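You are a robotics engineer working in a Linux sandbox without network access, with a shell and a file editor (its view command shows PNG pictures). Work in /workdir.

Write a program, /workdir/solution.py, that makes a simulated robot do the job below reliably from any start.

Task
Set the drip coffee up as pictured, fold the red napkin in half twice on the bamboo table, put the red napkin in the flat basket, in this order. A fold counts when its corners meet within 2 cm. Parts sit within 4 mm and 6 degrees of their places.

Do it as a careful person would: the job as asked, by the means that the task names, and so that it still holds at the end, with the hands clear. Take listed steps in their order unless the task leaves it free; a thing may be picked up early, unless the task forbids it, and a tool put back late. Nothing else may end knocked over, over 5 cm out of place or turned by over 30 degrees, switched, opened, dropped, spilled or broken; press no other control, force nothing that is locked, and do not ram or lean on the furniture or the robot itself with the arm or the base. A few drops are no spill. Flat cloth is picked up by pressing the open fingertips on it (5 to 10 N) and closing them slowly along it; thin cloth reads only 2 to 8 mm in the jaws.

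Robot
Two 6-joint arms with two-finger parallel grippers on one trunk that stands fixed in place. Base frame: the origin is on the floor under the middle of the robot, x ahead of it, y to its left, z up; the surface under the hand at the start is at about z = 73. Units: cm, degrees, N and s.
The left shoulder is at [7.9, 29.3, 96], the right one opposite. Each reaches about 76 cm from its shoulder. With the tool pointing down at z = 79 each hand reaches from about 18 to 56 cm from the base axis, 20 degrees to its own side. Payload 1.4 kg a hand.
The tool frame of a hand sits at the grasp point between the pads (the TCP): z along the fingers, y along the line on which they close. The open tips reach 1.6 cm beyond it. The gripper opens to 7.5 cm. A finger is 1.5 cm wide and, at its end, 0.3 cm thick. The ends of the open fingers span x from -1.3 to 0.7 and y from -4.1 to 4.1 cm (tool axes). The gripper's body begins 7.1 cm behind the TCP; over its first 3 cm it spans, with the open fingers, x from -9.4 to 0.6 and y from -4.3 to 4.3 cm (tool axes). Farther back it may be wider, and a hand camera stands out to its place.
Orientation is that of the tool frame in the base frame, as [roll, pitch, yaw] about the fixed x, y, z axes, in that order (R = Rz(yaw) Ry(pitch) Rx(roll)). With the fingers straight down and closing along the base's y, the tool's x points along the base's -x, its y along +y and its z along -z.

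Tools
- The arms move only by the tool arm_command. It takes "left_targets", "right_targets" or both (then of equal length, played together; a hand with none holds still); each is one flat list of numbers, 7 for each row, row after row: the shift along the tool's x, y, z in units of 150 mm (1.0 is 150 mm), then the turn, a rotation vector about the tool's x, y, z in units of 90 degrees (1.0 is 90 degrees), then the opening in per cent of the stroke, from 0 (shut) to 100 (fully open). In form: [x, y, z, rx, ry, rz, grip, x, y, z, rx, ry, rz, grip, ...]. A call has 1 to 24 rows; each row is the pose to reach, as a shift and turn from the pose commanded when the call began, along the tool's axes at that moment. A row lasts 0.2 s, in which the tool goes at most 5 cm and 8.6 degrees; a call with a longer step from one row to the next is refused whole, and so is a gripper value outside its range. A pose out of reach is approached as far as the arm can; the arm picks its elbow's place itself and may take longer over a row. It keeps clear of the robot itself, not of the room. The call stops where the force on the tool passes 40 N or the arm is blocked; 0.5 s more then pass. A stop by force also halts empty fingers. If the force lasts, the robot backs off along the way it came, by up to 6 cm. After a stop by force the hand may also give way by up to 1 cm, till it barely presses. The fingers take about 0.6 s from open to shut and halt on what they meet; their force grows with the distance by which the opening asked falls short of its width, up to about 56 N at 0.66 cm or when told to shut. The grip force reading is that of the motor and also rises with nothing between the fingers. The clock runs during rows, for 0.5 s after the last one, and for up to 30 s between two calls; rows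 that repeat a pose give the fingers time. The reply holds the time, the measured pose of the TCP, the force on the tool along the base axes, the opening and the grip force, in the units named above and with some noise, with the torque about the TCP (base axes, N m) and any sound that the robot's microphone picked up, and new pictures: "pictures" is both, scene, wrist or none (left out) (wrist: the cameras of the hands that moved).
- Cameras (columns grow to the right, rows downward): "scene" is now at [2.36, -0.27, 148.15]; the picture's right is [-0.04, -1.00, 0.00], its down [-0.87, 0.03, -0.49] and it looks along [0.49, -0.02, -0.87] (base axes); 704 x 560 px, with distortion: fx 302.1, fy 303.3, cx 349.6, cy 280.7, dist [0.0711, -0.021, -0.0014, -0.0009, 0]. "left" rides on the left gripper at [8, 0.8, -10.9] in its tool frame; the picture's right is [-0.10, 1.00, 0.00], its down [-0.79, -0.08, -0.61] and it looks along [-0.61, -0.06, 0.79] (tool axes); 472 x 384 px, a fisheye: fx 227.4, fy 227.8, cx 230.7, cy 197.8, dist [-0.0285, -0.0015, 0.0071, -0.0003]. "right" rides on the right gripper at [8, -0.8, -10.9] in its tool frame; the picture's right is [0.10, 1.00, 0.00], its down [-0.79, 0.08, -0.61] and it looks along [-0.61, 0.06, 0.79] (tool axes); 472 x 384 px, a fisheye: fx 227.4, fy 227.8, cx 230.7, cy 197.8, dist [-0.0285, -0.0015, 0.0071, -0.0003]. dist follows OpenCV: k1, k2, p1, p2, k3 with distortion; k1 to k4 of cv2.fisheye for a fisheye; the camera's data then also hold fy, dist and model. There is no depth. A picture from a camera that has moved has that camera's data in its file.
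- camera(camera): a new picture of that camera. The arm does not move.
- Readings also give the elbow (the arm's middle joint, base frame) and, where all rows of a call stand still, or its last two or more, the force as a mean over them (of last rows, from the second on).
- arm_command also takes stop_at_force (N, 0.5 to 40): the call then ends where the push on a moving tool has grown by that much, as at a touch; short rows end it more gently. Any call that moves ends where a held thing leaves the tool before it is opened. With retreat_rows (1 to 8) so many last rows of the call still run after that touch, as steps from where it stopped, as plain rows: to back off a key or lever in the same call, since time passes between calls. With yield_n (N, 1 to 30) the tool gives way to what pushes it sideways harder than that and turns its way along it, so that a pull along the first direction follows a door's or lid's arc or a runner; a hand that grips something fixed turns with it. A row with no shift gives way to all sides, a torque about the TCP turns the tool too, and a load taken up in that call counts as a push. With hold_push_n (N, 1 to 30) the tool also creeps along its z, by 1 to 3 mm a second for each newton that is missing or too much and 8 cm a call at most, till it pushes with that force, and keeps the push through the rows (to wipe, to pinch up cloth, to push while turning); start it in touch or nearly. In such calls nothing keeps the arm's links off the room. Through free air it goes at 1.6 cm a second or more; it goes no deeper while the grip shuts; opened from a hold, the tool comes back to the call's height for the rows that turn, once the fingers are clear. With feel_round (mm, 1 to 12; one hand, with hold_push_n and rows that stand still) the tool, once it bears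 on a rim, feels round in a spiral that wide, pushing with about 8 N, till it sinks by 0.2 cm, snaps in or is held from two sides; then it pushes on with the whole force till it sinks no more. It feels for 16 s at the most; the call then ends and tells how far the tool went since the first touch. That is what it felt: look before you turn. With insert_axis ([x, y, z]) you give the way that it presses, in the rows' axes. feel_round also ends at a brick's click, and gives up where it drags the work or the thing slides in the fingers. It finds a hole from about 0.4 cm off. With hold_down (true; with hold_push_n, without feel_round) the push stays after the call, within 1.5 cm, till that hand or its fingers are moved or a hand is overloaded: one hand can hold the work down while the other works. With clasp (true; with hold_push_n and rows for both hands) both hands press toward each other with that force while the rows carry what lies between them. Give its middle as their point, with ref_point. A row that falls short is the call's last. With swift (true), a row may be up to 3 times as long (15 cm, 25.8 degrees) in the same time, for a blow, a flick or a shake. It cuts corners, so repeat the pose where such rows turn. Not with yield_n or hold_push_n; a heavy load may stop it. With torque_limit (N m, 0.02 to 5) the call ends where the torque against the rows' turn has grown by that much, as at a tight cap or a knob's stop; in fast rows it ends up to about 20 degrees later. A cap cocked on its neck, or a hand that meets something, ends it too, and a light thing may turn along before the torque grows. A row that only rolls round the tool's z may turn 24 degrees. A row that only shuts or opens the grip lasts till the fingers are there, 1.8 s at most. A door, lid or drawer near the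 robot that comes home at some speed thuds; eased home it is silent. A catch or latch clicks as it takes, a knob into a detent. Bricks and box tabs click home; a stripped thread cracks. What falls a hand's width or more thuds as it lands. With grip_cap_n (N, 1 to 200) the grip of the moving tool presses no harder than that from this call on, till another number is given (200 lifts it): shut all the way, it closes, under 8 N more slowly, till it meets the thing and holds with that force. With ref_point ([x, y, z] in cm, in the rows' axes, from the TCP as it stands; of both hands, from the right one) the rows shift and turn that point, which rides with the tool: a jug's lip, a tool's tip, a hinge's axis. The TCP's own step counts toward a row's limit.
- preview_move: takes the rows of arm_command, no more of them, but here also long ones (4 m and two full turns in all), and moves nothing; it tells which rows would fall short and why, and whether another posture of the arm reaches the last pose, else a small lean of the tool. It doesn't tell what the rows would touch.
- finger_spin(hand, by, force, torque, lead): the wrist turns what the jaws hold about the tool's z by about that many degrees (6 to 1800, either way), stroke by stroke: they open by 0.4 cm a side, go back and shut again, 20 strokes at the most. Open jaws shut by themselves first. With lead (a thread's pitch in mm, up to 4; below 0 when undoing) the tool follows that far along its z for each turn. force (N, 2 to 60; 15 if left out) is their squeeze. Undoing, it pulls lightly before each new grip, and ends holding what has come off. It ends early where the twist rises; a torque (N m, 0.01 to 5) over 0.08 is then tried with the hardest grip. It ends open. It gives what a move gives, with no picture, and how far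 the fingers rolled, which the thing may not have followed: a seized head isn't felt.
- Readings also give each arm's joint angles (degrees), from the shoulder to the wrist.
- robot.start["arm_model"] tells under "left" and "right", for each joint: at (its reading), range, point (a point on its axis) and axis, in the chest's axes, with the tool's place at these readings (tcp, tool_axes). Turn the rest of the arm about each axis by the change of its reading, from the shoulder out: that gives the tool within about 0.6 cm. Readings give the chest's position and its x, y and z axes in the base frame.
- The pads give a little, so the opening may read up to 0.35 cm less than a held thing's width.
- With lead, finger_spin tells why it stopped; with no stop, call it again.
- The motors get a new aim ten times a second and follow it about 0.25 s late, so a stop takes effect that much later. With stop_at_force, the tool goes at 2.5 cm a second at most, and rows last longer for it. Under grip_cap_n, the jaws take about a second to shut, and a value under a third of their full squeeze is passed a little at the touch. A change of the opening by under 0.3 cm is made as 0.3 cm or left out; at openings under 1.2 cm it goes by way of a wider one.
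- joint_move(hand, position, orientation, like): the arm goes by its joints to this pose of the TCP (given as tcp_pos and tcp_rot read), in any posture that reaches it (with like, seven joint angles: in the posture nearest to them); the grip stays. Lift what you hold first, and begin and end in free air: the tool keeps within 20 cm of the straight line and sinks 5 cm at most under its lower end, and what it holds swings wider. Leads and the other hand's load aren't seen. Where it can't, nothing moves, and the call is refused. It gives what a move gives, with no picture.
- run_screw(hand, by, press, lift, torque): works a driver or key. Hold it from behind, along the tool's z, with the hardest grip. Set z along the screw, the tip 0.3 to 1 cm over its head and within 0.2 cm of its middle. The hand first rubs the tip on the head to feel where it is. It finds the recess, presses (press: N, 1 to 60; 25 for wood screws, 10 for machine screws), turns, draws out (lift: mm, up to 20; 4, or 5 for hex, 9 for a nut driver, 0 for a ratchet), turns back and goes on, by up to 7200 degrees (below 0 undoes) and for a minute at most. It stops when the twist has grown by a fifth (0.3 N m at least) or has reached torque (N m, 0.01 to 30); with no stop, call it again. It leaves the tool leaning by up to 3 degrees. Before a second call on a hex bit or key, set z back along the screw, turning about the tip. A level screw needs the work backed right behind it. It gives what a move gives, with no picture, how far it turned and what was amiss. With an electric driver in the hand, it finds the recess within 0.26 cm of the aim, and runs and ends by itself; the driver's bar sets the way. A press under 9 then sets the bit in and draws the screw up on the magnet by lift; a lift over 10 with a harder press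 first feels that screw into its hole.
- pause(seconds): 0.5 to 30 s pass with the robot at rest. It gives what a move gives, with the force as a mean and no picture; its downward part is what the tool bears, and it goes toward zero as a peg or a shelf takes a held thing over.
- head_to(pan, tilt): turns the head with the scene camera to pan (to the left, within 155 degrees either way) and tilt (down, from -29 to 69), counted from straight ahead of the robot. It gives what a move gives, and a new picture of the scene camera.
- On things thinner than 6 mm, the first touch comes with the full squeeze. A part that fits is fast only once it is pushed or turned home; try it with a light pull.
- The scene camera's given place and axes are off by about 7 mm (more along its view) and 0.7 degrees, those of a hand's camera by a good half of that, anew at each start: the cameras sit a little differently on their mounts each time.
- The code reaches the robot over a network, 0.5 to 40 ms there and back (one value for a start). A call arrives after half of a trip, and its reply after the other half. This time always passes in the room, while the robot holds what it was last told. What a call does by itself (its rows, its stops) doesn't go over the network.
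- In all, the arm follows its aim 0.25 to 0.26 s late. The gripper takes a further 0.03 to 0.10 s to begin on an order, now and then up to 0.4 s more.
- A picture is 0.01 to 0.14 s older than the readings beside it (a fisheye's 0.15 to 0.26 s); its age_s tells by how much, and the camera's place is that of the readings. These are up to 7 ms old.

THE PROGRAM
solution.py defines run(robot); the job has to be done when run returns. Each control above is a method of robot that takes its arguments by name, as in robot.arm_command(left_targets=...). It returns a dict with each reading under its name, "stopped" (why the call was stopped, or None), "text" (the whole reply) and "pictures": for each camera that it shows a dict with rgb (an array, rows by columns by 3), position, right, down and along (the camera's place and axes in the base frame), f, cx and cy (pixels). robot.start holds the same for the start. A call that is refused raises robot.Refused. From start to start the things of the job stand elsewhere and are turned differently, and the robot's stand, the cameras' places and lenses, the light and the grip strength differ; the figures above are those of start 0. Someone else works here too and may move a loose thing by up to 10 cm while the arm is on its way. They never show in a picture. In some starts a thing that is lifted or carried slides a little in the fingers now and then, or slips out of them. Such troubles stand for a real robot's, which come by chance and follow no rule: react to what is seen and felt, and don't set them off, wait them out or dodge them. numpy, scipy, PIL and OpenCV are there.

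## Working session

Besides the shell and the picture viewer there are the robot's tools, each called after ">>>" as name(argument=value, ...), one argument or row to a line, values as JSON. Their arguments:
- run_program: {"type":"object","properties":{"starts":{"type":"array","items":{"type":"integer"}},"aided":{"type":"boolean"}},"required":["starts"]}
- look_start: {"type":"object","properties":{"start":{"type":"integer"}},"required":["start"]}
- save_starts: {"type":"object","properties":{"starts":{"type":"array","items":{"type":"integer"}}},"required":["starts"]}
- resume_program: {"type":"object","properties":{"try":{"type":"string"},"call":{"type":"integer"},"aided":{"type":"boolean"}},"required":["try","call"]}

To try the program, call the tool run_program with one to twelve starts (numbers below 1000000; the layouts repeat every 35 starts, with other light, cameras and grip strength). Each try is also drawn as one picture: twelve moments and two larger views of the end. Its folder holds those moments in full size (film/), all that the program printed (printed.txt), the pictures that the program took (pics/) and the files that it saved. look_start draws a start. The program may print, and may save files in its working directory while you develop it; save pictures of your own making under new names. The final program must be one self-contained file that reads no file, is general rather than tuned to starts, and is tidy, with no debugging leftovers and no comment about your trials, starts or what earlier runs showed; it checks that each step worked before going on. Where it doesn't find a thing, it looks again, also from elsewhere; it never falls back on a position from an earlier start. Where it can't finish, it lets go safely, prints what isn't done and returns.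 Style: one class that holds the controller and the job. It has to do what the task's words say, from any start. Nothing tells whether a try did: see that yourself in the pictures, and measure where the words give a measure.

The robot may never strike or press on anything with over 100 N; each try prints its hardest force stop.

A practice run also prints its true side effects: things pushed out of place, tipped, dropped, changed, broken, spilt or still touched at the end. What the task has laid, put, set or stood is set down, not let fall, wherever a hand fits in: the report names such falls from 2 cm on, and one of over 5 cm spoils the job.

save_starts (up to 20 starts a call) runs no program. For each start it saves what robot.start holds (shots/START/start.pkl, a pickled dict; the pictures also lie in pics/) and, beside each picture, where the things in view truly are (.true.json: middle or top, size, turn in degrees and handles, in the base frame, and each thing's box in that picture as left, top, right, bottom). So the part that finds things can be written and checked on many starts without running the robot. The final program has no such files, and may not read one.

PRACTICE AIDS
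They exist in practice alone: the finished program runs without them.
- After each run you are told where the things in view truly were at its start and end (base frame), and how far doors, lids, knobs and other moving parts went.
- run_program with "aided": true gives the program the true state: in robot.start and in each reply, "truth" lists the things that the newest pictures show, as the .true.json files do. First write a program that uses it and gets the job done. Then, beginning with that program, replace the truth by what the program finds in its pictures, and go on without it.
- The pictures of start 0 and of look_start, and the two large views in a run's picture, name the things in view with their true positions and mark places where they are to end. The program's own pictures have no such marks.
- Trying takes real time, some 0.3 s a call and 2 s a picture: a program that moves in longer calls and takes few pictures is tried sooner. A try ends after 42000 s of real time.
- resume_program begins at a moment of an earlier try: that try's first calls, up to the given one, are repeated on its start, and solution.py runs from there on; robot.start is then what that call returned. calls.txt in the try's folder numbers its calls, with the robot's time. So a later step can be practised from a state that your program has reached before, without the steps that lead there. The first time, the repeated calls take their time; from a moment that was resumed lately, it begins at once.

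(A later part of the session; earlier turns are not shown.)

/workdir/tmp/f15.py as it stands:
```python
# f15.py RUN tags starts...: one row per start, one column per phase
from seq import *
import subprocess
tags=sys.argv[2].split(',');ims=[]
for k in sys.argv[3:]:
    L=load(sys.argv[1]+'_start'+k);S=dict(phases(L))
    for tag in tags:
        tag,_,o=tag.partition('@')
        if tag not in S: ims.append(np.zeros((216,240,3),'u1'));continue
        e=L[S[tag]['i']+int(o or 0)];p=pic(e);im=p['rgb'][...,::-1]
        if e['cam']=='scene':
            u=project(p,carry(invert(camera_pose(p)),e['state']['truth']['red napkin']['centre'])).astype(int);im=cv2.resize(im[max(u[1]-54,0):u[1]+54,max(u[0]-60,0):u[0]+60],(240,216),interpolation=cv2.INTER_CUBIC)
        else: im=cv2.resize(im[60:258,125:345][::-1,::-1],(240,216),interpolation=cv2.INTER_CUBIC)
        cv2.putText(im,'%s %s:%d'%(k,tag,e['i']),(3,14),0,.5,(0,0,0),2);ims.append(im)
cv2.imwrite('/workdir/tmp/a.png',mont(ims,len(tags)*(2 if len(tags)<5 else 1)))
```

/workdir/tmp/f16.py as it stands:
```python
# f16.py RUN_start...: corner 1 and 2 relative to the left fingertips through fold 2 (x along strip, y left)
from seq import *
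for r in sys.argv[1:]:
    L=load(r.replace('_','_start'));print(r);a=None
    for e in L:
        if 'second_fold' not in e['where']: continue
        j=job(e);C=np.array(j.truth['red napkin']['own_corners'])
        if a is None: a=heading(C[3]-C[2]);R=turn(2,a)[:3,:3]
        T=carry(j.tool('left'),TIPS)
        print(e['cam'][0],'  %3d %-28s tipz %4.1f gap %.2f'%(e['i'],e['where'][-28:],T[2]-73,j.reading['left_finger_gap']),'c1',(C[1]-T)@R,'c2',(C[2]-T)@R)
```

>>> run_program(
  starts=[933,917,922,910,911,931,916,912,919,926,915,927],
  aided=true,
)

```text
start 933: the program ran to its end; ended at 16 s after 6 calls; force stops 0; side effects: none; picture: runs/044_start933/film.png
truly, at the start (base frame, cm): coffee server middle [64.5, -23.6, 73.9], turned 3.0 degrees; small tumbler middle [50.1, -15.2, 76.9], turned -70.0 degrees; phin cup middle [39.2, -22.4, 76.0], turned -93.0 degrees; phin press middle [35.1, -14.2, 75.0], turned -88.0 degrees; phin lid middle [50.3, -24.1, 74.5], turned -83.0 degrees; milk pot middle [34.9, -33.9, 75.3], turned 174.0 degrees; small tea cup middle [44.4, -31.7, 75.1], turned -102.0 degrees; red napkin middle [48.0, 6.5, 73.0], its own corners [[32.0, 21.8, 73.1], [32.7, -8.4, 73.1], [63.1, -8.2, 73.1], [62.3, 22.0, 73.1]], 100% lying open; bamboo table top [65.0, 21.5, 73.0], turned -90.0 degrees; guest basket top [51.0, -47.1, 73.4], turned -87.0 degrees; flat basket middle [51.0, -47.1, 74.2], turned -87.0 degrees
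truly, at the end (base frame, cm): coffee server middle [64.5, -23.6, 73.9], turned 3.0 degrees; small tumbler middle [50.1, -15.2, 76.9], turned -70.0 degrees; phin cup middle [39.2, -22.4, 76.0], turned -93.0 degrees; phin press middle [35.1, -14.2, 75.0], turned -88.0 degrees; phin lid middle [50.3, -24.1, 74.5], turned -83.0 degrees; milk pot middle [34.9, -33.9, 75.3], turned 174.0 degrees; small tea cup middle [44.4, -31.7, 75.1], turned -102.0 degrees; red napkin middle [48.0, 6.5, 73.0], its own corners [[32.0, 21.8, 73.1], [32.7, -8.4, 73.1], [63.1, -8.2, 73.1], [62.3, 22.0, 73.1]], 100% lying open; bamboo table top [65.0, 21.5, 73.0], turned -90.0 degrees; guest basket top [51.0, -47.1, 73.4], turned -87.0 degrees; flat basket middle [51.0, -47.1, 74.2], turned -87.0 degrees

start 917: the program ran to its end; ended at 244 s after 107 calls; force stops 0; side effects: none; picture: runs/044_start917/film.png
truly, at the start (base frame, cm): coffee server middle [51.9, -24.5, 73.9], turned -72.0 degrees; small tumbler middle [37.8, -15.2, 76.9], turned -92.0 degrees; phin cup middle [28.8, -23.8, 76.0], turned -84.0 degrees; phin press middle [27.2, -12.2, 75.0], turned -81.0 degrees; phin lid middle [37.8, -23.9, 74.5], turned -89.0 degrees; milk pot middle [26.5, -32.3, 75.3], turned -83.0 degrees; small tea cup middle [36.4, -32.7, 75.1], turned -111.0 degrees; red napkin middle [37.5, 6.6, 73.0], its own corners [[22.8, 23.2, 73.1], [21.0, -7.0, 73.1], [51.3, -9.3, 73.1], [53.0, 20.9, 73.1]], 100% lying open; bamboo table top [55.0, 21.5, 73.0], turned -90.0 degrees; guest basket top [35.7, -47.6, 73.4], turned -91.0 degrees; flat basket middle [35.7, -47.6, 74.2], turned -91.0 degrees
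truly, at the end (base frame, cm): coffee server middle [51.9, -24.5, 73.9], turned -72.0 degrees; small tumbler middle [37.8, -15.2, 76.9], turned -92.0 degrees; phin cup middle [28.8, -23.8, 76.0], turned -84.0 degrees; phin press middle [27.2, -12.2, 75.0], turned -81.0 degrees; phin lid middle [37.8, -23.9, 74.5], turned -89.0 degrees; milk pot middle [26.5, -32.3, 75.3], turned -83.0 degrees; small tea cup middle [36.4, -32.7, 75.1], turned -111.0 degrees; red napkin middle [42.2, 4.7, 73.4], its own corners [[43.7, 13.5, 73.1], [48.1, 13.8, 74.4], [46.9, 14.8, 74.0], [43.3, 12.8, 73.1]], 31% lying open; bamboo table top [55.0, 21.5, 73.0], turned -90.0 degrees; guest basket top [35.7, -47.6, 73.4], turned -91.0 degrees; flat basket middle [35.7, -47.6, 74.2], turned -91.0 degrees; teal t-shirt middle [46.6, 50.5, 73.2], its own corners (two of the hem, then the upper outer ends) [[24.7, 32.3, 73.2], [22.3, 65.5, 73.2], [56.3, 76.5, 73.3], [59.8, 26.2, 73.3]], the middle of its top edge [66.8, 52.0, 73.2], 100% lying open

start 922: the program ran to its end; ended at 239 s after 106 calls; force stops 0; side effects: none; picture: runs/044_start922/film.png
truly, at the start (base frame, cm): coffee server middle [61.4, -17.6, 73.9], turned -85.0 degrees; small tumbler middle [43.5, -9.9, 76.9], turned 165.0 degrees; phin cup middle [38.9, -18.8, 76.0], turned 0.0 degrees; phin press middle [32.5, -11.2, 75.0], turned -7.0 degrees; phin lid middle [47.8, -19.0, 74.5], turned -90.0 degrees; milk pot middle [34.2, -27.9, 75.3], turned 20.0 degrees; small tea cup middle [43.3, -27.2, 75.1], turned -78.0 degrees; red napkin middle [48.7, 11.4, 73.0], its own corners [[33.3, 27.4, 73.1], [32.8, -2.9, 73.1], [63.2, -3.9, 73.1], [63.6, 26.3, 73.1]], 100% lying open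; bamboo table top [65.0, 26.5, 73.0], turned -90.0 degrees; guest basket top [46.0, -42.3, 73.4], turned -90.0 degrees; flat basket middle [46.0, -42.3, 74.2], turned -90.0 degrees
truly, at the end (base frame, cm): coffee server middle [61.4, -17.6, 73.9], turned -85.0 degrees; small tumbler middle [43.5, -9.9, 76.9], turned 165.0 degrees; phin cup middle [38.9, -18.8, 76.0], turned 0.0 degrees; phin press middle [32.5, -11.2, 75.0], turned -7.0 degrees; phin lid middle [47.8, -19.0, 74.5], turned -90.0 degrees; milk pot middle [34.2, -27.9, 75.3], turned 20.0 degrees; small tea cup middle [43.3, -27.2, 75.1], turned -78.0 degrees; red napkin middle [42.0, 6.2, 73.4], its own corners [[44.4, 15.4, 73.1], [48.3, 15.8, 73.6], [46.7, 15.1, 73.7], [43.6, 14.4, 73.1]], 30% lying open; bamboo table top [65.0, 26.5, 73.0], turned -90.0 degrees; guest basket top [46.0, -42.3, 73.4], turned -90.0 degrees; flat basket middle [46.0, -42.3, 74.2], turned -90.0 degrees

start 910: the program ran to its end; ended at 98 s after 41 calls; force stops 0; side effects: none; picture: runs/044_start910/film.png
truly, at the start (base frame, cm): coffee server middle [54.8, -5.6, 73.9], turned -92.0 degrees; small tumbler middle [38.6, 1.0, 76.9], turned -78.0 degrees; phin cup middle [31.9, -9.8, 76.0], turned -90.0 degrees; phin press middle [29.8, 2.6, 75.0], turned -76.0 degrees; phin lid middle [42.6, -7.6, 74.5], turned -97.0 degrees; milk pot middle [32.0, -17.5, 75.3], turned -90.0 degrees; small tea cup middle [42.6, -16.1, 75.1], turned -94.0 degrees; red napkin middle [46.7, 19.9, 73.0], its own corners [[30.3, 34.8, 73.1], [31.8, 4.6, 73.1], [62.1, 5.6, 73.1], [60.6, 35.8, 73.1]], 100% lying open; bamboo table top [60.0, 36.5, 73.0], turned -90.0 degrees; guest basket top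 [43.6, -31.4, 73.4], turned -91.0 degrees; flat basket middle [43.6, -31.4, 74.2], turned -91.0 degrees; coffee leaflet middle [77.1, -5.3, 86.3], turned -90.0 degrees
truly, at the end (base frame, cm): coffee server middle [54.8, -5.6, 73.9], turned -92.0 degrees; small tumbler middle [34.4, 15.5, 76.9], turned -139.0 degrees; phin cup middle [31.9, -9.8, 76.0], turned -90.0 degrees; phin press middle [29.8, 2.6, 75.0], turned -76.0 degrees; phin lid middle [42.6, -7.6, 74.5], turned -97.0 degrees; milk pot middle [32.0, -17.5, 75.3], turned -90.0 degrees; small tea cup middle [42.6, -16.1, 75.1], turned -94.0 degrees; red napkin middle [54.7, 21.5, 74.1], its own corners [[64.8, 23.4, 73.1], [59.3, 21.4, 73.0], [42.3, 22.2, 73.1], [63.0, 18.3, 73.1]], 33% lying open; bamboo table top [60.0, 36.5, 73.0], turned -90.0 degrees; guest basket top [43.6, -31.4, 73.4], turned -91.0 degrees; flat basket middle [43.6, -31.4, 74.2], turned -91.0 degrees

start 911: the program ran to its end; ended at 219 s after 94 calls; force stops 0; side effects: none; picture: runs/044_start911/film.png
truly, at the start (base frame, cm): coffee server middle [61.7, -20.1, 73.9], turned -80.0 degrees; small tumbler middle [44.4, -10.0, 76.9], turned -99.0 degrees; phin cup middle [39.4, -19.6, 76.0], turned -87.0 degrees; phin press middle [34.0, -7.3, 75.0], turned -93.0 degrees; phin lid middle [48.2, -19.2, 74.5], turned -87.0 degrees; milk pot middle [39.4, -28.5, 75.3], turned -84.0 degrees; small tea cup middle [48.8, -27.9, 75.1], turned -84.0 degrees; red napkin middle [52.0, 11.3, 73.0], its own corners [[34.8, 25.3, 73.1], [38.0, -4.8, 73.1], [68.2, -2.1, 73.1], [65.0, 27.9, 73.1]], 100% lying open; bamboo table top [65.0, 26.5, 73.0], turned -90.0 degrees; guest basket top [48.1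, -43.2, 73.4], turned -91.0 degrees; flat basket middle [48.1, -43.2, 74.2], turned -91.0 degrees
truly, at the end (base frame, cm): coffee server middle [61.7, -20.1, 73.9], turned -80.0 degrees; small tumbler middle [44.4, -10.0, 76.9], turned -99.0 degrees; phin cup middle [39.4, -19.6, 76.0], turned -87.0 degrees; phin press middle [34.0, -7.3, 75.0], turned -93.0 degrees; phin lid middle [48.2, -19.2, 74.5], turned -87.0 degrees; milk pot middle [39.4, -28.5, 75.3], turned -84.0 degrees; small tea cup middle [48.8, -27.9, 75.1], turned -84.0 degrees; red napkin middle [40.6, 5.7, 73.7], its own corners [[46.5, 14.1, 73.1], [46.3, 14.4, 74.8], [47.0, 12.0, 74.2], [46.0, 13.8, 73.1]], 27% lying open; bamboo table top [65.0, 26.5, 73.0], turned -90.0 degrees; guest basket top [48.1, -43.2, 73.4], turned -91.0 degrees; flat basket middle [48.1, -43.2, 74.2], turned -91.0 degrees

start 931: the program ran to its end; ended at 72 s after 35 calls; force stops 0; side effects: guest napkin is still touched; picture: runs/044_start931/film.png
truly, at the start (base frame, cm): coffee server middle [59.7, -15.0, 73.9], turned -89.0 degrees; small tumbler middle [47.1, -10.2, 76.9], turned -113.0 degrees; phin cup middle [37.8, -18.5, 76.0], turned -93.0 degrees; phin press middle [36.2, -9.0, 75.0], turned 55.0 degrees; phin lid middle [47.8, -19.0, 74.5], turned -90.0 degrees; milk pot middle [37.2, -26.2, 75.3], turned -87.0 degrees; small tea cup middle [44.1, -26.6, 75.1], turned 98.0 degrees; red napkin middle [47.5, 12.2, 73.0], its own corners [[31.3, 27.3, 73.1], [32.4, -2.9, 73.1], [62.8, -2.3, 73.1], [61.6, 27.9, 73.1]], 100% lying open; bamboo table top [65.0, 26.5, 73.0], turned -90.0 degrees; guest basket top [47.9, -42.0, 73.4], turned -85.0 degrees; flat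 basket middle [47.9, -42.0, 74.2], turned -85.0 degrees
truly, at the end (base frame, cm): coffee server middle [59.7, -15.0, 73.9], turned -89.0 degrees; small tumbler middle [47.1, -10.2, 76.9], turned -113.0 degrees; phin cup middle [37.8, -18.5, 76.0], turned -93.0 degrees; phin press middle [36.2, -9.0, 75.0], turned 55.0 degrees; phin lid middle [47.8, -19.0, 74.5], turned -90.0 degrees; milk pot middle [37.2, -26.2, 75.3], turned -87.0 degrees; small tea cup middle [44.1, -26.6, 75.1], turned 98.0 degrees; red napkin middle [47.9, 12.7, 73.2], its own corners [[35.2, 27.8, 74.8], [32.9, -1.9, 73.1], [63.2, -1.8, 73.1], [61.6, 28.5, 73.1]], 99% lying open; bamboo table top [65.0, 26.5, 73.0], turned -90.0 degrees; teal t-shirt middle [56.6, 55.5, 73.2], its own corners (two of the hem, then the upper outer ends) [[34.7, 37.3, 73.2], [32.3, 70.5, 73.2], [66.3, 81.5, 73.3], [69.8, 31.2, 73.3]], the middle of its top edge [76.8, 57.0, 73.2], 100% lying open; flat basket middle [47.9, -42.0, 74.2], turned -85.0 degrees

start 916: the program ran to its end; ended at 52 s after 25 calls; force stops 0; side effects: guest napkin is still touched; picture: runs/044_start916/film.png
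truly, at the start (base frame, cm): coffee server middle [56.1, -22.8, 73.9], turned -94.0 degrees; small tumbler middle [38.5, -13.8, 76.9], turned -152.0 degrees; phin cup middle [31.0, -23.6, 76.0], turned -172.0 degrees; phin press middle [29.7, -13.2, 75.0], turned -174.0 degrees; phin lid middle [42.5, -23.5, 74.5], turned -86.0 degrees; milk pot middle [33.9, -31.6, 75.3], turned -95.0 degrees; small tea cup middle [42.5, -32.3, 75.1], turned -91.0 degrees; red napkin middle [45.2, 7.6, 73.0], its own corners [[29.3, 23.1, 73.1], [29.8, -7.2, 73.1], [60.2, -7.3, 73.1], [59.6, 23.0, 73.1]], 100% lying open; bamboo table top [60.0, 21.5, 73.0], turned -90.0 degrees; guest basket top [42.6, -47.4, 73.4], turned -85.0 degrees; flat basket middle [42.6, -47.4, 74.2], turned -85.0 degrees
truly, at the end (base frame, cm): coffee server middle [56.1, -22.8, 73.9], turned -94.0 degrees; small tumbler middle [38.5, -13.8, 76.9], turned -152.0 degrees; phin cup middle [31.0, -23.6, 76.0], turned -172.0 degrees; phin press middle [29.7, -13.2, 75.0], turned -174.0 degrees; phin lid middle [42.5, -23.5, 74.5], turned -86.0 degrees; milk pot middle [33.9, -31.6, 75.3], turned -95.0 degrees; small tea cup middle [42.5, -32.3, 75.1], turned -91.0 degrees; red napkin middle [44.8, 8.0, 73.2], its own corners [[32.4, 23.1, 74.8], [29.6, -6.4, 73.1], [59.8, -6.7, 73.1], [58.7, 23.6, 73.1]], 99% lying open; bamboo table top [60.0, 21.5, 73.0], turned -90.0 degrees; teal t-shirt middle [51.6, 50.5, 73.2], its own corners (two of the hem, then the upper outer ends) [[29.7, 32.3, 73.2], [27.3, 65.5, 73.2], [61.3, 76.5, 73.3], [64.8, 26.2, 73.3]], the middle of its top edge [71.8, 52.0, 73.2], 100% lying open; flat basket middle [42.6, -47.4, 74.2], turned -85.0 degrees

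start 912: the program ran to its end; ended at 256 s after 115 calls; force stops 0; side effects: none; picture: runs/044_start912/film.png
truly, at the start (base frame, cm): coffee server middle [61.3, -5.0, 73.9], turned -93.0 degrees; small tumbler middle [43.8, 0.7, 76.9], turned -10.0 degrees; phin cup middle [38.0, -8.7, 76.0], turned -90.0 degrees; phin press middle [35.6, 1.7, 75.0], turned 104.0 degrees; phin lid middle [46.1, -8.8, 74.5], turned -90.0 degrees; milk pot middle [36.4, -16.2, 75.3], turned -86.0 degrees; small tea cup middle [43.9, -16.3, 75.1], turned -89.0 degrees; red napkin middle [46.4, 21.7, 73.0], its own corners [[31.4, 38.1, 73.1], [30.1, 7.9, 73.1], [60.4, 6.0, 73.1], [61.7, 36.2, 73.1]], 100% lying open; bamboo table top [65.0, 36.5, 73.0], turned -90.0 degrees; guest basket top [45.3, -32.7, 73.4], turned -99.0 degrees; flat basket middle [45.3, -32.7, 74.2], turned -99.0 degrees
truly, at the end (base frame, cm): coffee server middle [61.3, -5.0, 73.9], turned -93.0 degrees; small tumbler middle [43.8, 0.7, 76.9], turned -10.0 degrees; phin cup middle [38.0, -8.7, 76.0], turned -90.0 degrees; phin press middle [35.6, 1.7, 75.0], turned 104.0 degrees; phin lid middle [46.1, -8.8, 74.5], turned -90.0 degrees; milk pot middle [36.4, -16.2, 75.3], turned -86.0 degrees; small tea cup middle [43.9, -16.3, 75.1], turned -89.0 degrees; red napkin middle [41.7, 17.3, 73.5], its own corners [[46.7, 26.0, 73.5], [46.2, 26.6, 74.2], [45.6, 26.0, 73.6], [46.5, 25.7, 73.1]], 28% lying open; bamboo table top [65.0, 36.5, 73.0], turned -90.0 degrees; guest basket top [45.3, -32.7, 73.4], turned -99.0 degrees; flat basket middle [45.3, -32.7, 74.2], turned -99.0 degrees

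start 919: the program ran to its end; ended at 249 s after 114 calls; force stops 0; side effects: none; picture: runs/044_start919/film.png
truly, at the start (base frame, cm): coffee server middle [64.5, -24.0, 73.9], turned -90.0 degrees; small tumbler middle [50.0, -13.8, 76.9], turned -97.0 degrees; phin cup middle [43.4, -23.8, 76.0], turned -170.0 degrees; phin press middle [40.1, -12.7, 75.0], turned -91.0 degrees; phin lid middle [52.5, -22.0, 74.5], turned -80.0 degrees; milk pot middle [40.1, -34.0, 75.3], turned -90.0 degrees; small tea cup middle [51.0, -32.2, 75.1], turned -83.0 degrees; red napkin middle [53.2, 6.3, 73.0], its own corners [[39.0, 23.4, 73.1], [36.3, -6.7, 73.1], [66.5, -10.1, 73.1], [69.2, 20.0, 73.1]], 100% lying open; bamboo table top [70.0, 21.5, 73.0], turned -90.0 degrees; guest basket top [54.0, -48.4, 73.4], turned -94.0 degrees; flat basket middle [54.0, -48.4, 74.2], turned -94.0 degrees
truly, at the end (base frame, cm): coffee server middle [64.5, -24.0, 73.9], turned -90.0 degrees; small tumbler middle [50.0, -13.8, 76.9], turned -97.0 degrees; phin cup middle [43.4, -23.8, 76.0], turned -170.0 degrees; phin press middle [40.1, -12.7, 75.0], turned -91.0 degrees; phin lid middle [52.5, -22.0, 74.5], turned -80.0 degrees; milk pot middle [40.1, -34.0, 75.3], turned -90.0 degrees; small tea cup middle [51.0, -32.2, 75.1], turned -83.0 degrees; red napkin middle [46.9, 8.0, 73.5], its own corners [[49.3, 15.8, 73.2], [52.6, 17.6, 73.3], [51.7, 18.5, 74.1], [49.2, 16.1, 73.1]], 31% lying open; bamboo table top [70.0, 21.5, 73.0], turned -90.0 degrees; guest basket top [54.0, -48.4, 73.4], turned -94.0 degrees; flat basket middle [54.0, -48.4, 74.2], turned -94.0 degrees

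start 926: the program ran to its end; ended at 219 s after 99 calls; force stops 0; side effects: guest napkin is still touched; picture: runs/044_start926/film.png
truly, at the start (base frame, cm): coffee server middle [65.5, -25.1, 73.9], turned -95.0 degrees; small tumbler middle [51.8, -15.2, 76.9], turned -100.0 degrees; phin cup middle [40.6, -23.3, 76.0], turned -71.0 degrees; phin press middle [42.4, -13.0, 75.0], turned -108.0 degrees; phin lid middle [52.6, -23.5, 74.5], turned -93.0 degrees; milk pot middle [42.4, -32.9, 75.3], turned -93.0 degrees; small tea cup middle [50.4, -31.3, 75.1], turned -96.0 degrees; red napkin middle [55.5, 7.2, 73.0], its own corners [[40.9, 23.9, 73.1], [38.9, -6.2, 73.1], [69.1, -8.9, 73.1], [71.2, 21.3, 73.1]], 100% lying open; bamboo table top [70.0, 21.5, 73.0], turned -90.0 degrees; guest basket top [54.5, -48.0, 73.4], turned -83.0 degrees; flat basket middle [54.5, -48.0, 74.2], turned -83.0 degrees
truly, at the end (base frame, cm): coffee server middle [65.5, -25.1, 73.9], turned -95.0 degrees; small tumbler middle [51.8, -15.2, 76.9], turned -100.0 degrees; phin cup middle [40.6, -23.3, 76.0], turned -71.0 degrees; phin press middle [42.4, -13.0, 75.0], turned -108.0 degrees; phin lid middle [52.6, -23.5, 74.5], turned -93.0 degrees; milk pot middle [42.4, -32.9, 75.3], turned -93.0 degrees; small tea cup middle [50.4, -31.3, 75.1], turned -96.0 degrees; red napkin middle [22.6, 40.6, 84.2], its own corners [[15.4, 46.1, 73.1], [22.0, 40.4, 98.5], [21.8, 40.4, 99.0], [16.3, 42.7, 71.7]], 10% lying open; bamboo table top [70.0, 21.5, 73.0], turned -90.0 degrees; guest basket top [54.5, -48.0, 73.4], turned -83.0 degrees; flat basket middle [54.5, -48.0, 74.2], turned -83.0 degrees

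start 915: the program ran to its end; ended at 228 s after 102 calls; force stops 0; side effects: none; picture: runs/044_start915/film.png
truly, at the start (base frame, cm): coffee server middle [70.4, -15.0, 73.9], turned -79.0 degrees; small tumbler middle [54.8, -11.6, 76.9], turned -92.0 degrees; phin cup middle [43.2, -18.0, 76.0], turned -87.0 degrees; phin press middle [45.3, -9.4, 75.0], turned -117.0 degrees; phin lid middle [54.1, -19.1, 74.5], turned -86.0 degrees; milk pot middle [44.5, -27.0, 75.3], turned -18.0 degrees; small tea cup middle [57.6, -26.6, 75.1], turned -100.0 degrees; red napkin middle [58.6, 12.3, 73.0], its own corners [[43.5, 28.6, 73.1], [42.5, -1.7, 73.1], [72.8, -3.3, 73.1], [73.8, 26.9, 73.1]], 100% lying open; bamboo table top [70.0, 26.5, 73.0], turned -90.0 degrees; guest basket top [53.5, -42.6, 73.4], turned -90.0 degrees; flat basket middle [53.5, -42.6, 74.2], turned -90.0 degrees
truly, at the end (base frame, cm): coffee server middle [70.4, -15.0, 73.9], turned -79.0 degrees; small tumbler middle [54.8, -11.5, 76.9], turned -94.0 degrees; phin cup middle [43.2, -18.0, 76.0], turned -87.0 degrees; phin press middle [45.3, -9.4, 75.0], turned -117.0 degrees; phin lid middle [54.1, -19.1, 74.5], turned -86.0 degrees; milk pot middle [44.5, -27.0, 75.3], turned -18.0 degrees; small tea cup middle [57.6, -26.6, 75.1], turned -100.0 degrees; red napkin middle [47.6, 6.3, 73.5], its own corners [[51.1, 14.5, 73.2], [54.3, 14.3, 73.9], [54.0, 15.3, 73.9], [50.8, 14.3, 73.1]], 29% lying open; bamboo table top [70.0, 26.5, 73.0], turned -90.0 degrees; guest basket top [53.5, -42.6, 73.4], turned -90.0 degrees; flat basket middle [53.5, -42.6, 74.2], turned -90.0 degrees

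start 927: the program ran to its end; ended at 228 s after 103 calls; force stops 0; side effects: none; picture: runs/044_start927/film.png
truly, at the start (base frame, cm): coffee server middle [66.1, -21.6, 73.9], turned -89.0 degrees; small tumbler middle [53.3, -10.6, 76.9], turned -97.0 degrees; phin cup middle [44.3, -19.0, 76.0], turned -88.0 degrees; phin press middle [45.0, -9.6, 75.0], turned -95.0 degrees; phin lid middle [53.7, -19.7, 74.5], turned -90.0 degrees; milk pot middle [41.7, -27.5, 75.3], turned -43.0 degrees; small tea cup middle [49.3, -27.1, 75.1], turned -98.0 degrees; red napkin middle [55.1, 10.9, 73.0], its own corners [[39.6, 26.8, 73.1], [39.3, -3.5, 73.1], [69.7, -4.3, 73.1], [69.9, 25.9, 73.1]], 100% lying open; bamboo table top [70.0, 26.5, 73.0], turned -90.0 degrees; guest basket top [51.1, -42.9, 73.4], turned -86.0 degrees; flat basket middle [51.1, -42.9, 74.2], turned -86.0 degrees
truly, at the end (base frame, cm): coffee server middle [66.1, -21.6, 73.9], turned -89.0 degrees; small tumbler middle [53.3, -10.6, 76.9], turned -97.0 degrees; phin cup middle [44.3, -19.0, 76.0], turned -88.0 degrees; phin press middle [45.0, -9.6, 75.0], turned -95.0 degrees; phin lid middle [53.7, -19.7, 74.5], turned -90.0 degrees; milk pot middle [41.7, -27.5, 75.3], turned -43.0 degrees; small tea cup middle [49.3, -27.1, 75.1], turned -98.0 degrees; red napkin middle [48.2, 5.1, 73.4], its own corners [[52.2, 13.8, 73.1], [56.1, 13.8, 73.9], [55.1, 12.8, 73.6], [51.9, 12.6, 73.1]], 29% lying open; bamboo table top [70.0, 26.5, 73.0], turned -90.0 degrees; guest basket top [51.1, -42.9, 73.4], turned -86.0 degrees; flat basket middle [51.1, -42.9, 74.2], turned -86.0 degrees
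```

```bash
cd /workdir/tmp; python3 seq.py 044 F1 pinl pinr opnr opnl F2 | sed 's/{.*}//' | cut -c1-120; tail -n 12 ../runs/044_start933/out.txt | cut -c1-150;  tail -n 22 ../runs/044_start926/out.txt | grep -v "^ " | cut -c1-200
```

```text
910 {'mode': 1, 'land': -1.3, 'fore2': -1, 'pat2': -1, 'inset1': (1.4, 0.6 ['the napkin does not lie fit for folding', "
   F1  #30 a-49 c0 -2.6, 4.7, 0.0 | c1 -4.8,-0.7,-0.1 | c2 -16.6,-13.0, 0.0 MAX 22.5 xy 22.5
911  ['                                              ^']
   F1  #30 a  6 0-3  0.3,-1.2, 0.3 | 1-2  0.8,-1.5, 0.4
   pinl#42 a  7 0-3  0.5,-1.3, 0.4 | 1-2 -0.3,-0.6,-0.6
   pinr#48 a  5 0-3  0.5,-1.0, 0.3 | 1-2 -0.1,-1.2, 0.0
   opnr#60 a 15 c0  0.6,-0.8, 0.2 | c1 -2.6,-0.3, 1.9 | c2 -9.1,-4.7, 1.0 MAX 10.5 xy 10.5
   opnl#63 a 10 c0  0.6,-0.1, 0.0 | c1 -0.7, 0.2, 2.8 | c2 -0.7,-1.4, 2.0 MAX 3.1 xy 1.8
   F2  #71 a  8 c0  0.5, 0.2, 0.0 | c1  0.4, 0.5, 1.7 | c2  0.7,-1.9, 1.1 MAX 2.6 xy 2.5
912  ['                                              ^']
   F1  #36 a 11 0-3 -0.3,-0.4, 0.5 | 1-2  0.5,-2.1, 0.1
   pinl#48 a 12 0-3  0.1,-0.5, 0.6 | 1-2 -0.0,-0.6, 0.1
   pinr#54 a 11 0-3  0.1,-0.6, 0.5 | 1-2 -0.1,-0.6, 0.4
   opnr#66 a 19 c0  0.5,-0.4, 0.5 | c1 -3.0,-0.3, 1.9 | c2 -2.5,-0.2, 2.5 MAX 3.7 xy 3.5
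   opnl#69 a 18 c0  0.3, 0.1, 0.6 | c1 -0.3, 1.0, 1.4 | c2 -1.1, 0.5, 1.0 MAX 1.8 xy 1.5
   F2  #77 a 18 c0  0.3, 0.2, 0.4 | c1 -0.0, 0.9, 1.1 | c2 -0.8, 0.6, 0.5 MAX 1.5 xy 1.1
915  ['                                              ^']
   F1  #30 a  8 0-3 -0.1,-1.2, 0.6 | 1-2  0.6,-2.4, 0.1
   pinl#42 a 10 0-3  0.2,-1.0, 0.2 | 1-2 -0.0,-1.9, 0.5
   pinr#48 a  9 0-3  0.3,-1.0, 0.2 | 1-2 -0.1,-1.1, 1.6
   opnr#60 a 19 c0  0.3,-0.1, 0.1 | c1 -0.3,-1.6, 3.4 | c2 -0.1, 0.1, 2.3 MAX 3.8 xy 1.7
   opnl#63 a 17 c0  0.3, 0.0, 0.1 | c1  0.9,-2.2, 2.8 | c2  1.1,-0.3, 3.1 MAX 3.7 xy 2.3
   F2  #69 a 14 c0  0.3, 0.1, 0.1 | c1  3.4,-0.9, 0.8 | c2  3.3, 0.2, 0.8 MAX 3.6 xy 3.5
916 {'mode': 2, 'land': 3, 'fore2': 3.2, 'pat2': 1.8, 'inset1': (1.4, 0.6) ['the fingers did not catch the napkin', "d')
917 {'mode': 1, 'land': -1.3, 'fore2': -1, 'pat2': -1, 'inset1': (1.4, 0.6 ['                                           
   F1  #36 a  7 0-3 -0.2,-0.9, 0.4 | 1-2  0.8,-1.7, 0.2
   pinl#48 a 11 0-3  0.1,-0.6, 0.2 | 1-2 -0.0,-1.3,-0.1
   pinr#54 a 10 0-3  0.0,-0.5, 0.2 | 1-2 -0.1,-1.0, 0.8
   opnr#66 a 20 c0  0.5, 0.3, 0.1 | c1  0.9,-1.4, 2.1 | c2  1.2,-0.2, 1.6 MAX 2.7 xy 1.7
   opnl#69 a 21 c0  0.8, 0.3, 0.0 | c1  1.1,-1.4, 2.6 | c2  1.0, 0.3, 2.2 MAX 3.1 xy 1.7
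   F2  #76 a 25 c0  0.7, 0.5, 0.0 | c1  4.8,-1.1, 1.3 | c2  4.1, 0.3, 0.9 MAX 5.1 xy 4.9
919  ['                                              ^']
   F1  #36 a  9 0-3 -0.7,-1.3, 0.3 | 1-2  1.1,-2.1, 0.1
   pinl#48 a 12 0-3 -0.2,-1.7, 0.6 | 1-2 -0.3,-1.0, 2.4
   pinr#54 a 11 0-3 -0.3,-1.7, 0.5 | 1-2 -0.1, 0.7, 2.5
   opnr#66 a 25 c0  0.0,-0.4, 0.1 | c1 -0.3,-0.7, 4.2 | c2 -0.3,-0.5, 1.5 MAX 4.3 xy 0.8
   opnl#69 a 22 c0 -0.1,-0.4, 0.4 | c1  1.2,-1.2, 4.0 | c2  0.8, 0.0, 1.4 MAX 4.4 xy 1.7
   F2  #75 a 22 c0 -0.0,-0.3, 0.1 | c1  3.7, 0.1, 0.2 | c2  3.2, 1.3, 1.0 MAX 3.8 xy 3.8
922  ['                                              ^']
   F1  #30 a 10 0-3  0.3,-1.0, 0.6 | 1-2  1.6,-2.1, 1.7
   pinl#42 a 15 0-3  0.3,-0.3, 0.1 | 1-2  0.1, 0.3, 0.3
   pinr#48 a  4 0-3  0.3,-0.2, 0.1 | 1-2  0.0, 0.4, 0.0
   opnr#60 a 16 c0  1.0, 0.1, 0.1 | c1  0.3,-0.3, 4.0 | c2  0.2,-0.8, 3.9 MAX 4.0 xy 1.2
   opnl#63 a 14 c0  1.3, 0.5, 0.2 | c1  2.0,-1.3, 3.9 | c2  1.5,-0.8, 2.7 MAX 4.6 xy 2.4
   F2  #70 a 22 c0  1.1, 0.6, 0.0 | c1  4.9,-0.5, 0.5 | c2  3.1,-0.5, 0.6 MAX 4.9 xy 4.9
926  ['the napkin does not lie fit for folding', "d')"]
   F1  #30 a 10 0-3  0.1,-0.8, 0.7 | 1-2  0.8,-1.2, 0.2
   pinl#42 a 10 0-3  0.2,-0.6, 0.3 | 1-2 -0.4,-0.2, 0.6
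   pinr#48 a  9 0-3  0.1,-0.6, 0.3 | 1-2 -0.5, 0.1, 0.6
   opnr#60 a 15 c0  0.4,-0.1, 0.0 | c1 -1.8, 0.4, 2.5 | c2 -1.3, 0.5, 2.0 MAX 3.3 xy 2.2
   opnl#63 a 12 c0  0.4, 0.0, 0.2 | c1 -1.3, 0.1, 1.6 | c2 -1.1, 0.4, 1.9 MAX 2.3 xy 1.7
   F2  #69 a157 0-3  2.1,-2.8, 1.4 | 1-2 -0.2,-0.1,-0.5
927  ['                                              ^']
   F1  #30 a  9 0-3 -0.6,-0.3, 0.9 | 1-2  0.8,-1.6, 1.4
   pinl#42 a 14 0-3 -0.0,-0.1, 0.4 | 1-2 -0.3, 0.7, 1.5
   pinr#48 a  7 0-3  0.0, 0.0, 0.3 | 1-2 -0.1, 1.4, 0.8
   opnr#60 a 18 c0  0.4, 0.9, 0.0 | c1 -0.1, 0.3, 4.1 | c2 -0.2,-0.8, 2.9 MAX 4.2 xy 1.8
   opnl#63 a 14 c0  0.7, 1.1, 0.0 | c1  1.2,-0.8, 4.6 | c2  1.3,-1.4, 3.5 MAX 5.0 xy 2.5
   F2  #69 a 10 c0  0.5, 1.1, 0.0 | c1  4.3, 0.4, 0.8 | c2  3.2,-0.4, 0.5 MAX 4.4 xy 4.4
931 {'mode': 2, 'land': 3, 'fore2': 3.2, 'pat2': 1.8, 'inset1': (1.4, 0.6) ['the fingers did not catch the napkin', "d')
933  ['the arm did not get to where it was sent', "d')"]
    while steps and self.attempt(*steps[0][1:]):
                    ~~~~~~~~~~~~^^^^^^^^^^^^^^^
  File "solution.py", line 1939, in att
    except RuntimeError as e: s.P('>>',e);raise KeyboardInterrupt('end')
                                          ^^^^^^^^^^^^^^^^^^^^^^^^^^^^^^
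KeyboardInterrupt: end

>> d')
                                          ^^^^^^^^^^^^^^^^^^^^^^^^^^^^^^
KeyboardInterrupt: end

END 6 3.914737544
RuntimeError: the napkin does not lie fit for folding

During handling of the above exception, another exception occurred:

Traceback (most recent call last):
KeyboardInterrupt: end

>> d')
KeyboardInterrupt: end

END 99 17.143253948
```

```bash
cd /workdir/tmp; python3 f15.py 044 pinl@-9,pinl@-7,pinl@-3,pinl@-2,pinl@-1,pinl 911 912 915 917 919 922 926 927; python3 f16.py 044_927 044_912| cut -c1-120
```

```text
044_927
l    31 second_fold>flatten>travel   tipz  9.4 gap 5.01 c1 [-2.33 -0.21 -7.9 ] c2 [-3.08  1.43 -9.3 ]
l    32 second_fold>flatten>travel   tipz  5.3 gap 5.01 c1 [-1.89 -0.44 -3.78] c2 [-2.65  1.19 -5.18]
l    33 nd_fold>flatten>smooth>touch tipz  2.6 gap 1.29 c1 [-5.16 -0.4  -1.05] c2 [-5.91  1.24 -2.45]
l    34 nd_fold>flatten>smooth>touch tipz  0.4 gap 1.29 c1 [-5.21  0.16  0.37] c2 [-5.56  1.13 -0.33]
l    35 second_fold>flatten>smooth   tipz  0.4 gap 7.32 c1 [-5.33  1.06 -0.19] c2 [-5.47  1.48 -0.29]
l    36 second_fold>flatten>rise     tipz  5.0 gap 7.32 c1 [-4.64  0.48 -4.68] c2 [-4.67  0.89 -4.88]
l    37 second_fold>pinch>travel     tipz  8.8 gap 5.04 c1 [-2.61 -0.85 -8.51] c2 [-2.65 -0.44 -8.71]
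l    38 second_fold>pinch            tipz  5.0 gap 5.04 c1 [-0.46 -0.31 -4.72] c2 [-0.5   0.1  -4.92]
l    39 second_fold>pinch            tipz  2.0 gap 5.04 c1 [-0.46  0.04 -1.72] c2 [-0.5   0.45 -1.92]
l    40 d_fold>pinch>pressed>pressed tipz -0.4 gap 5.07 c1 [-0.42  0.45  0.91] c2 [-0.48  0.76  0.71]
l    41 second_fold>pinch            tipz  0.2 gap 0.21 c1 [-0.17  0.47  2.74] c2 [ 0.33 -0.22  1.34]
l    42 second_fold>pinch>rise       tipz  1.8 gap 0.21 c1 [-0.07  0.46  2.71] c2 [ 0.33 -0.21  1.21]
r    43 second_fold>pinch>travel     tipz  1.4 gap 0.21 c1 [0.66 2.05 1.75] c2 [0.64 0.64 1.05]
r    44 second_fold>pinch            tipz  1.4 gap 0.21 c1 [0.66 2.04 1.75] c2 [0.64 0.63 1.05]
r    45 second_fold>pinch            tipz  1.4 gap 0.21 c1 [0.66 2.04 1.75] c2 [0.64 0.63 1.05]
r    46 d_fold>pinch>pressed>pressed tipz  1.4 gap 0.21 c1 [0.61 2.11 1.78] c2 [0.67 0.59 1.08]
r    47 second_fold>pinch            tipz  1.5 gap 0.21 c1 [0.68 2.13 1.79] c2 [0.76 0.7  0.99]
r    48 second_fold>pinch>rise       tipz  1.5 gap 0.21 c1 [0.68 2.14 1.79] c2 [0.76 0.71 0.99]
l    49 second_fold>lead             tipz  6.2 gap 0.21 c1 [0.63 1.46 2.29] c2 [0.74 0.23 1.19]
r    50 second_fold>lead             tipz  6.3 gap 0.21 c1 [0.27 1.58 2.15] c2 [0.38 0.35 1.05]
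l    51 second_fold>lead             tipz 11.2 gap 0.21 c1 [0.29 1.37 2.33] c2 [0.4  0.13 1.23]
r    52 second_fold>lead             tipz 11.2 gap 0.21 c1 [0.21 1.45 2.25] c2 [0.32 0.21 1.15]
l    53 second_fold>lead             tipz  6.8 gap 0.21 c1 [0.19 1.28 2.31] c2 [0.32 0.15 1.11]
r    54 second_fold>lead             tipz  6.8 gap 0.21 c1 [0.19 1.28 2.31] c2 [0.32 0.15 1.11]
l    55 second_fold>lead             tipz  2.9 gap 0.21 c1 [0.18 1.17 2.32] c2 [0.32 0.13 1.12]
r    56 second_fold>lead             tipz  2.9 gap 0.21 c1 [0.18 1.17 2.32] c2 [0.32 0.13 1.12]
l    57 second_fold>lead             tipz  1.8 gap 0.21 c1 [0.24 1.19 2.36] c2 [0.29 0.18 1.16]
r    58 second_fold>lead             tipz  1.8 gap 0.21 c1 [0.24 1.19 2.36] c2 [0.29 0.18 1.16]
r    59 second_fold>lead             tipz  1.8 gap 0.21 c1 [0.24 1.18 2.37] c2 [0.29 0.17 1.17]
r    60 second_fold>open_toward      tipz  1.8 gap 0.21 c1 [0.25 1.17 2.37] c2 [0.29 0.15 1.17]
r    61 second_fold>retire>rise      tipz  1.8 gap 0.21 c1 [0.25 1.16 2.37] c2 [0.29 0.14 1.17]
l    62 second_fold>lead             tipz  1.1 gap 0.21 c1 [0.3  1.32 2.38] c2 [0.34 0.3  1.08]
l    63 second_fold>open_toward      tipz  1.6 gap 0.96 c1 [0.34 0.48 3.11] c2 [ 0.46 -0.04  2.01]
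l    64 second_fold>rise             tipz  7.9 gap 0.96 c1 [ 3.39  1.58 -6.88] c2 [ 2.24  0.75 -7.18]
l    65 second_fold>pat>touch        tipz  2.7 gap 0.00 c1 [ 3.64  1.4  -1.68] c2 [ 2.49  0.57 -1.98]
l    66 second_fold>pat>touch        tipz  0.5 gap 0.00 c1 [3.77 1.89 0.05] c2 [ 2.61  0.96 -0.15]
l    67 second_fold>pat>rise         tipz  5.9 gap 0.00 c1 [ 3.86  1.93 -5.03] c2 [ 2.72  1.1  -5.33]
l    68 second_fold>retire>rise      tipz  9.0 gap 0.00 c1 [ 3.82  1.92 -8.12] c2 [ 2.68  1.09 -8.42]
044_912
l    37 second_fold>flatten>travel   tipz  9.2 gap 5.02 c1 [-3.65 -0.79 -9.03] c2 [-4.15  1.35 -9.13]
l    38 second_fold>flatten>travel   tipz  5.2 gap 5.02 c1 [-2.9   0.24 -4.98] c2 [-3.4   2.38 -5.08]
l    39 nd_fold>flatten>smooth>touch tipz  2.5 gap 1.32 c1 [-6.14 -0.01 -2.28] c2 [-6.64  2.12 -2.38]
l    40 nd_fold>flatten>smooth>touch tipz  0.2 gap 1.32 c1 [-5.95  1.08  0.05] c2 [-6.49  2.   -0.15]
l    41 second_fold>flatten>smooth   tipz  0.3 gap 7.26 c1 [-6.62  1.76 -0.1 ] c2 [-6.97  2.04 -0.2 ]
l    42 second_fold>flatten>rise     tipz  5.5 gap 7.28 c1 [-5.52  1.14 -5.3 ] c2 [-5.85  1.51 -5.4 ]
l    43 second_fold>pinch>travel     tipz  9.0 gap 4.97 c1 [-3.63 -0.13 -8.77] c2 [-3.97  0.24 -8.87]
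l    44 second_fold>pinch            tipz  5.0 gap 4.97 c1 [-1.19  0.55 -4.76] c2 [-1.53  0.92 -4.86]
l    45 second_fold>pinch            tipz  1.8 gap 4.97 c1 [-1.11  0.69 -1.65] c2 [-1.45  1.06 -1.75]
l    46 d_fold>pinch>pressed>pressed tipz  0.0 gap 4.97 c1 [-1.7   0.86  0.27] c2 [-2.03  1.23  0.07]
l    47 second_fold>pinch            tipz  0.0 gap 0.88 c1 [-1.4   0.71  0.39] c2 [-1.36  1.42  0.39]
l    48 second_fold>pinch>rise       tipz  1.7 gap 0.90 c1 [-1.32  0.76  0.46] c2 [-1.3   1.37  0.36]
r    49 second_fold>pinch>travel     tipz  1.3 gap 0.90 c1 [-1.55  0.51 -0.13] c2 [-1.44  1.1  -0.53]
r    50 second_fold>pinch            tipz  1.3 gap 0.90 c1 [-1.56  0.5  -0.13] c2 [-1.45  1.09 -0.53]
r    51 second_fold>pinch            tipz  1.3 gap 0.90 c1 [-1.56  0.5  -0.13] c2 [-1.45  1.09 -0.53]
r    52 d_fold>pinch>pressed>pressed tipz  1.3 gap 0.90 c1 [-1.57  0.51 -0.13] c2 [-1.46  1.09 -0.53]
r    53 second_fold>pinch            tipz  1.3 gap 0.90 c1 [-1.57  0.51 -0.13] c2 [-1.46  1.09 -0.53]
r    54 second_fold>pinch>rise       tipz  1.3 gap 0.90 c1 [-1.57  0.51 -0.13] c2 [-1.46  1.09 -0.53]
l    55 second_fold>lead             tipz  6.0 gap 0.90 c1 [-1.26  0.7   0.06] c2 [-0.93  1.34  0.16]
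r    56 second_fold>lead             tipz  6.0 gap 0.90 c1 [-1.26  0.7   0.06] c2 [-0.93  1.34  0.16]
l    57 second_fold>lead             tipz 11.1 gap 0.90 c1 [-1.33  0.56  0.02] c2 [-0.82  1.07  0.32]
r    58 second_fold>lead             tipz 10.8 gap 0.90 c1 [-1.15 -0.03  0.35] c2 [-0.64  0.49  0.65]
l    59 second_fold>lead             tipz  6.6 gap 0.90 c1 [-1.17 -0.01  0.26] c2 [-0.6   0.29  0.76]
r    60 second_fold>lead             tipz  6.6 gap 0.90 c1 [-1.08 -0.    0.33] c2 [-0.51  0.3   0.83]
l    61 second_fold>lead             tipz  2.8 gap 0.90 c1 [-1.1   0.02  0.22] c2 [-0.56  0.22  0.82]
r    62 second_fold>lead             tipz  2.8 gap 0.90 c1 [-1.1   0.02  0.22] c2 [-0.56  0.22  0.82]
l    63 second_fold>lead             tipz  1.7 gap 0.90 c1 [-1.18 -0.05  0.26] c2 [-0.63  0.15  0.86]
r    64 second_fold>lead             tipz  1.7 gap 0.90 c1 [-1.18 -0.05  0.26] c2 [-0.63  0.15  0.86]
r    65 second_fold>lead             tipz  1.7 gap 0.90 c1 [-1.18 -0.05  0.27] c2 [-0.63  0.15  0.87]
r    66 second_fold>open_toward      tipz  1.7 gap 0.90 c1 [-1.18 -0.05  0.27] c2 [-0.73  0.17  0.87]
r    67 second_fold>retire>rise      tipz  1.7 gap 0.90 c1 [-1.18 -0.06  0.27] c2 [-0.73  0.16  0.87]
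l    68 second_fold>lead             tipz  1.0 gap 0.90 c1 [-1.18 -0.09  0.26] c2 [-0.71  0.22  0.96]
l    69 second_fold>open_toward      tipz  1.0 gap 7.37 c1 [-0.6   1.59  0.48] c2 [-1.34  0.92  0.08]
l    70 second_fold>comb             tipz  0.5 gap 7.35 c1 [-0.63  1.84  1.05] c2 [-1.38  1.17  0.65]
l    71 second_fold>comb             tipz  0.4 gap 2.38 c1 [-1.99  2.12  0.48] c2 [-2.71  1.55 -0.02]
l    72 second_fold>rise             tipz  5.8 gap 2.40 c1 [-2.4   2.02 -4.61] c2 [-2.91  1.51 -5.11]
l    73 second_fold>pat>touch        tipz  2.5 gap 0.00 c1 [-0.31  1.36 -1.26] c2 [-0.82  0.84 -1.76]
l    74 second_fold>pat>touch        tipz  0.2 gap 0.00 c1 [0.09 1.61 0.56] c2 [-0.73  1.05 -0.04]
l    75 second_fold>pat>rise         tipz  5.6 gap 0.00 c1 [ 0.35  1.43 -4.44] c2 [-0.35  0.96 -5.04]
l    76 second_fold>retire>rise      tipz  8.3 gap 0.00 c1 [ 0.5   1.36 -7.13] c2 [-0.21  0.88 -7.73]
```

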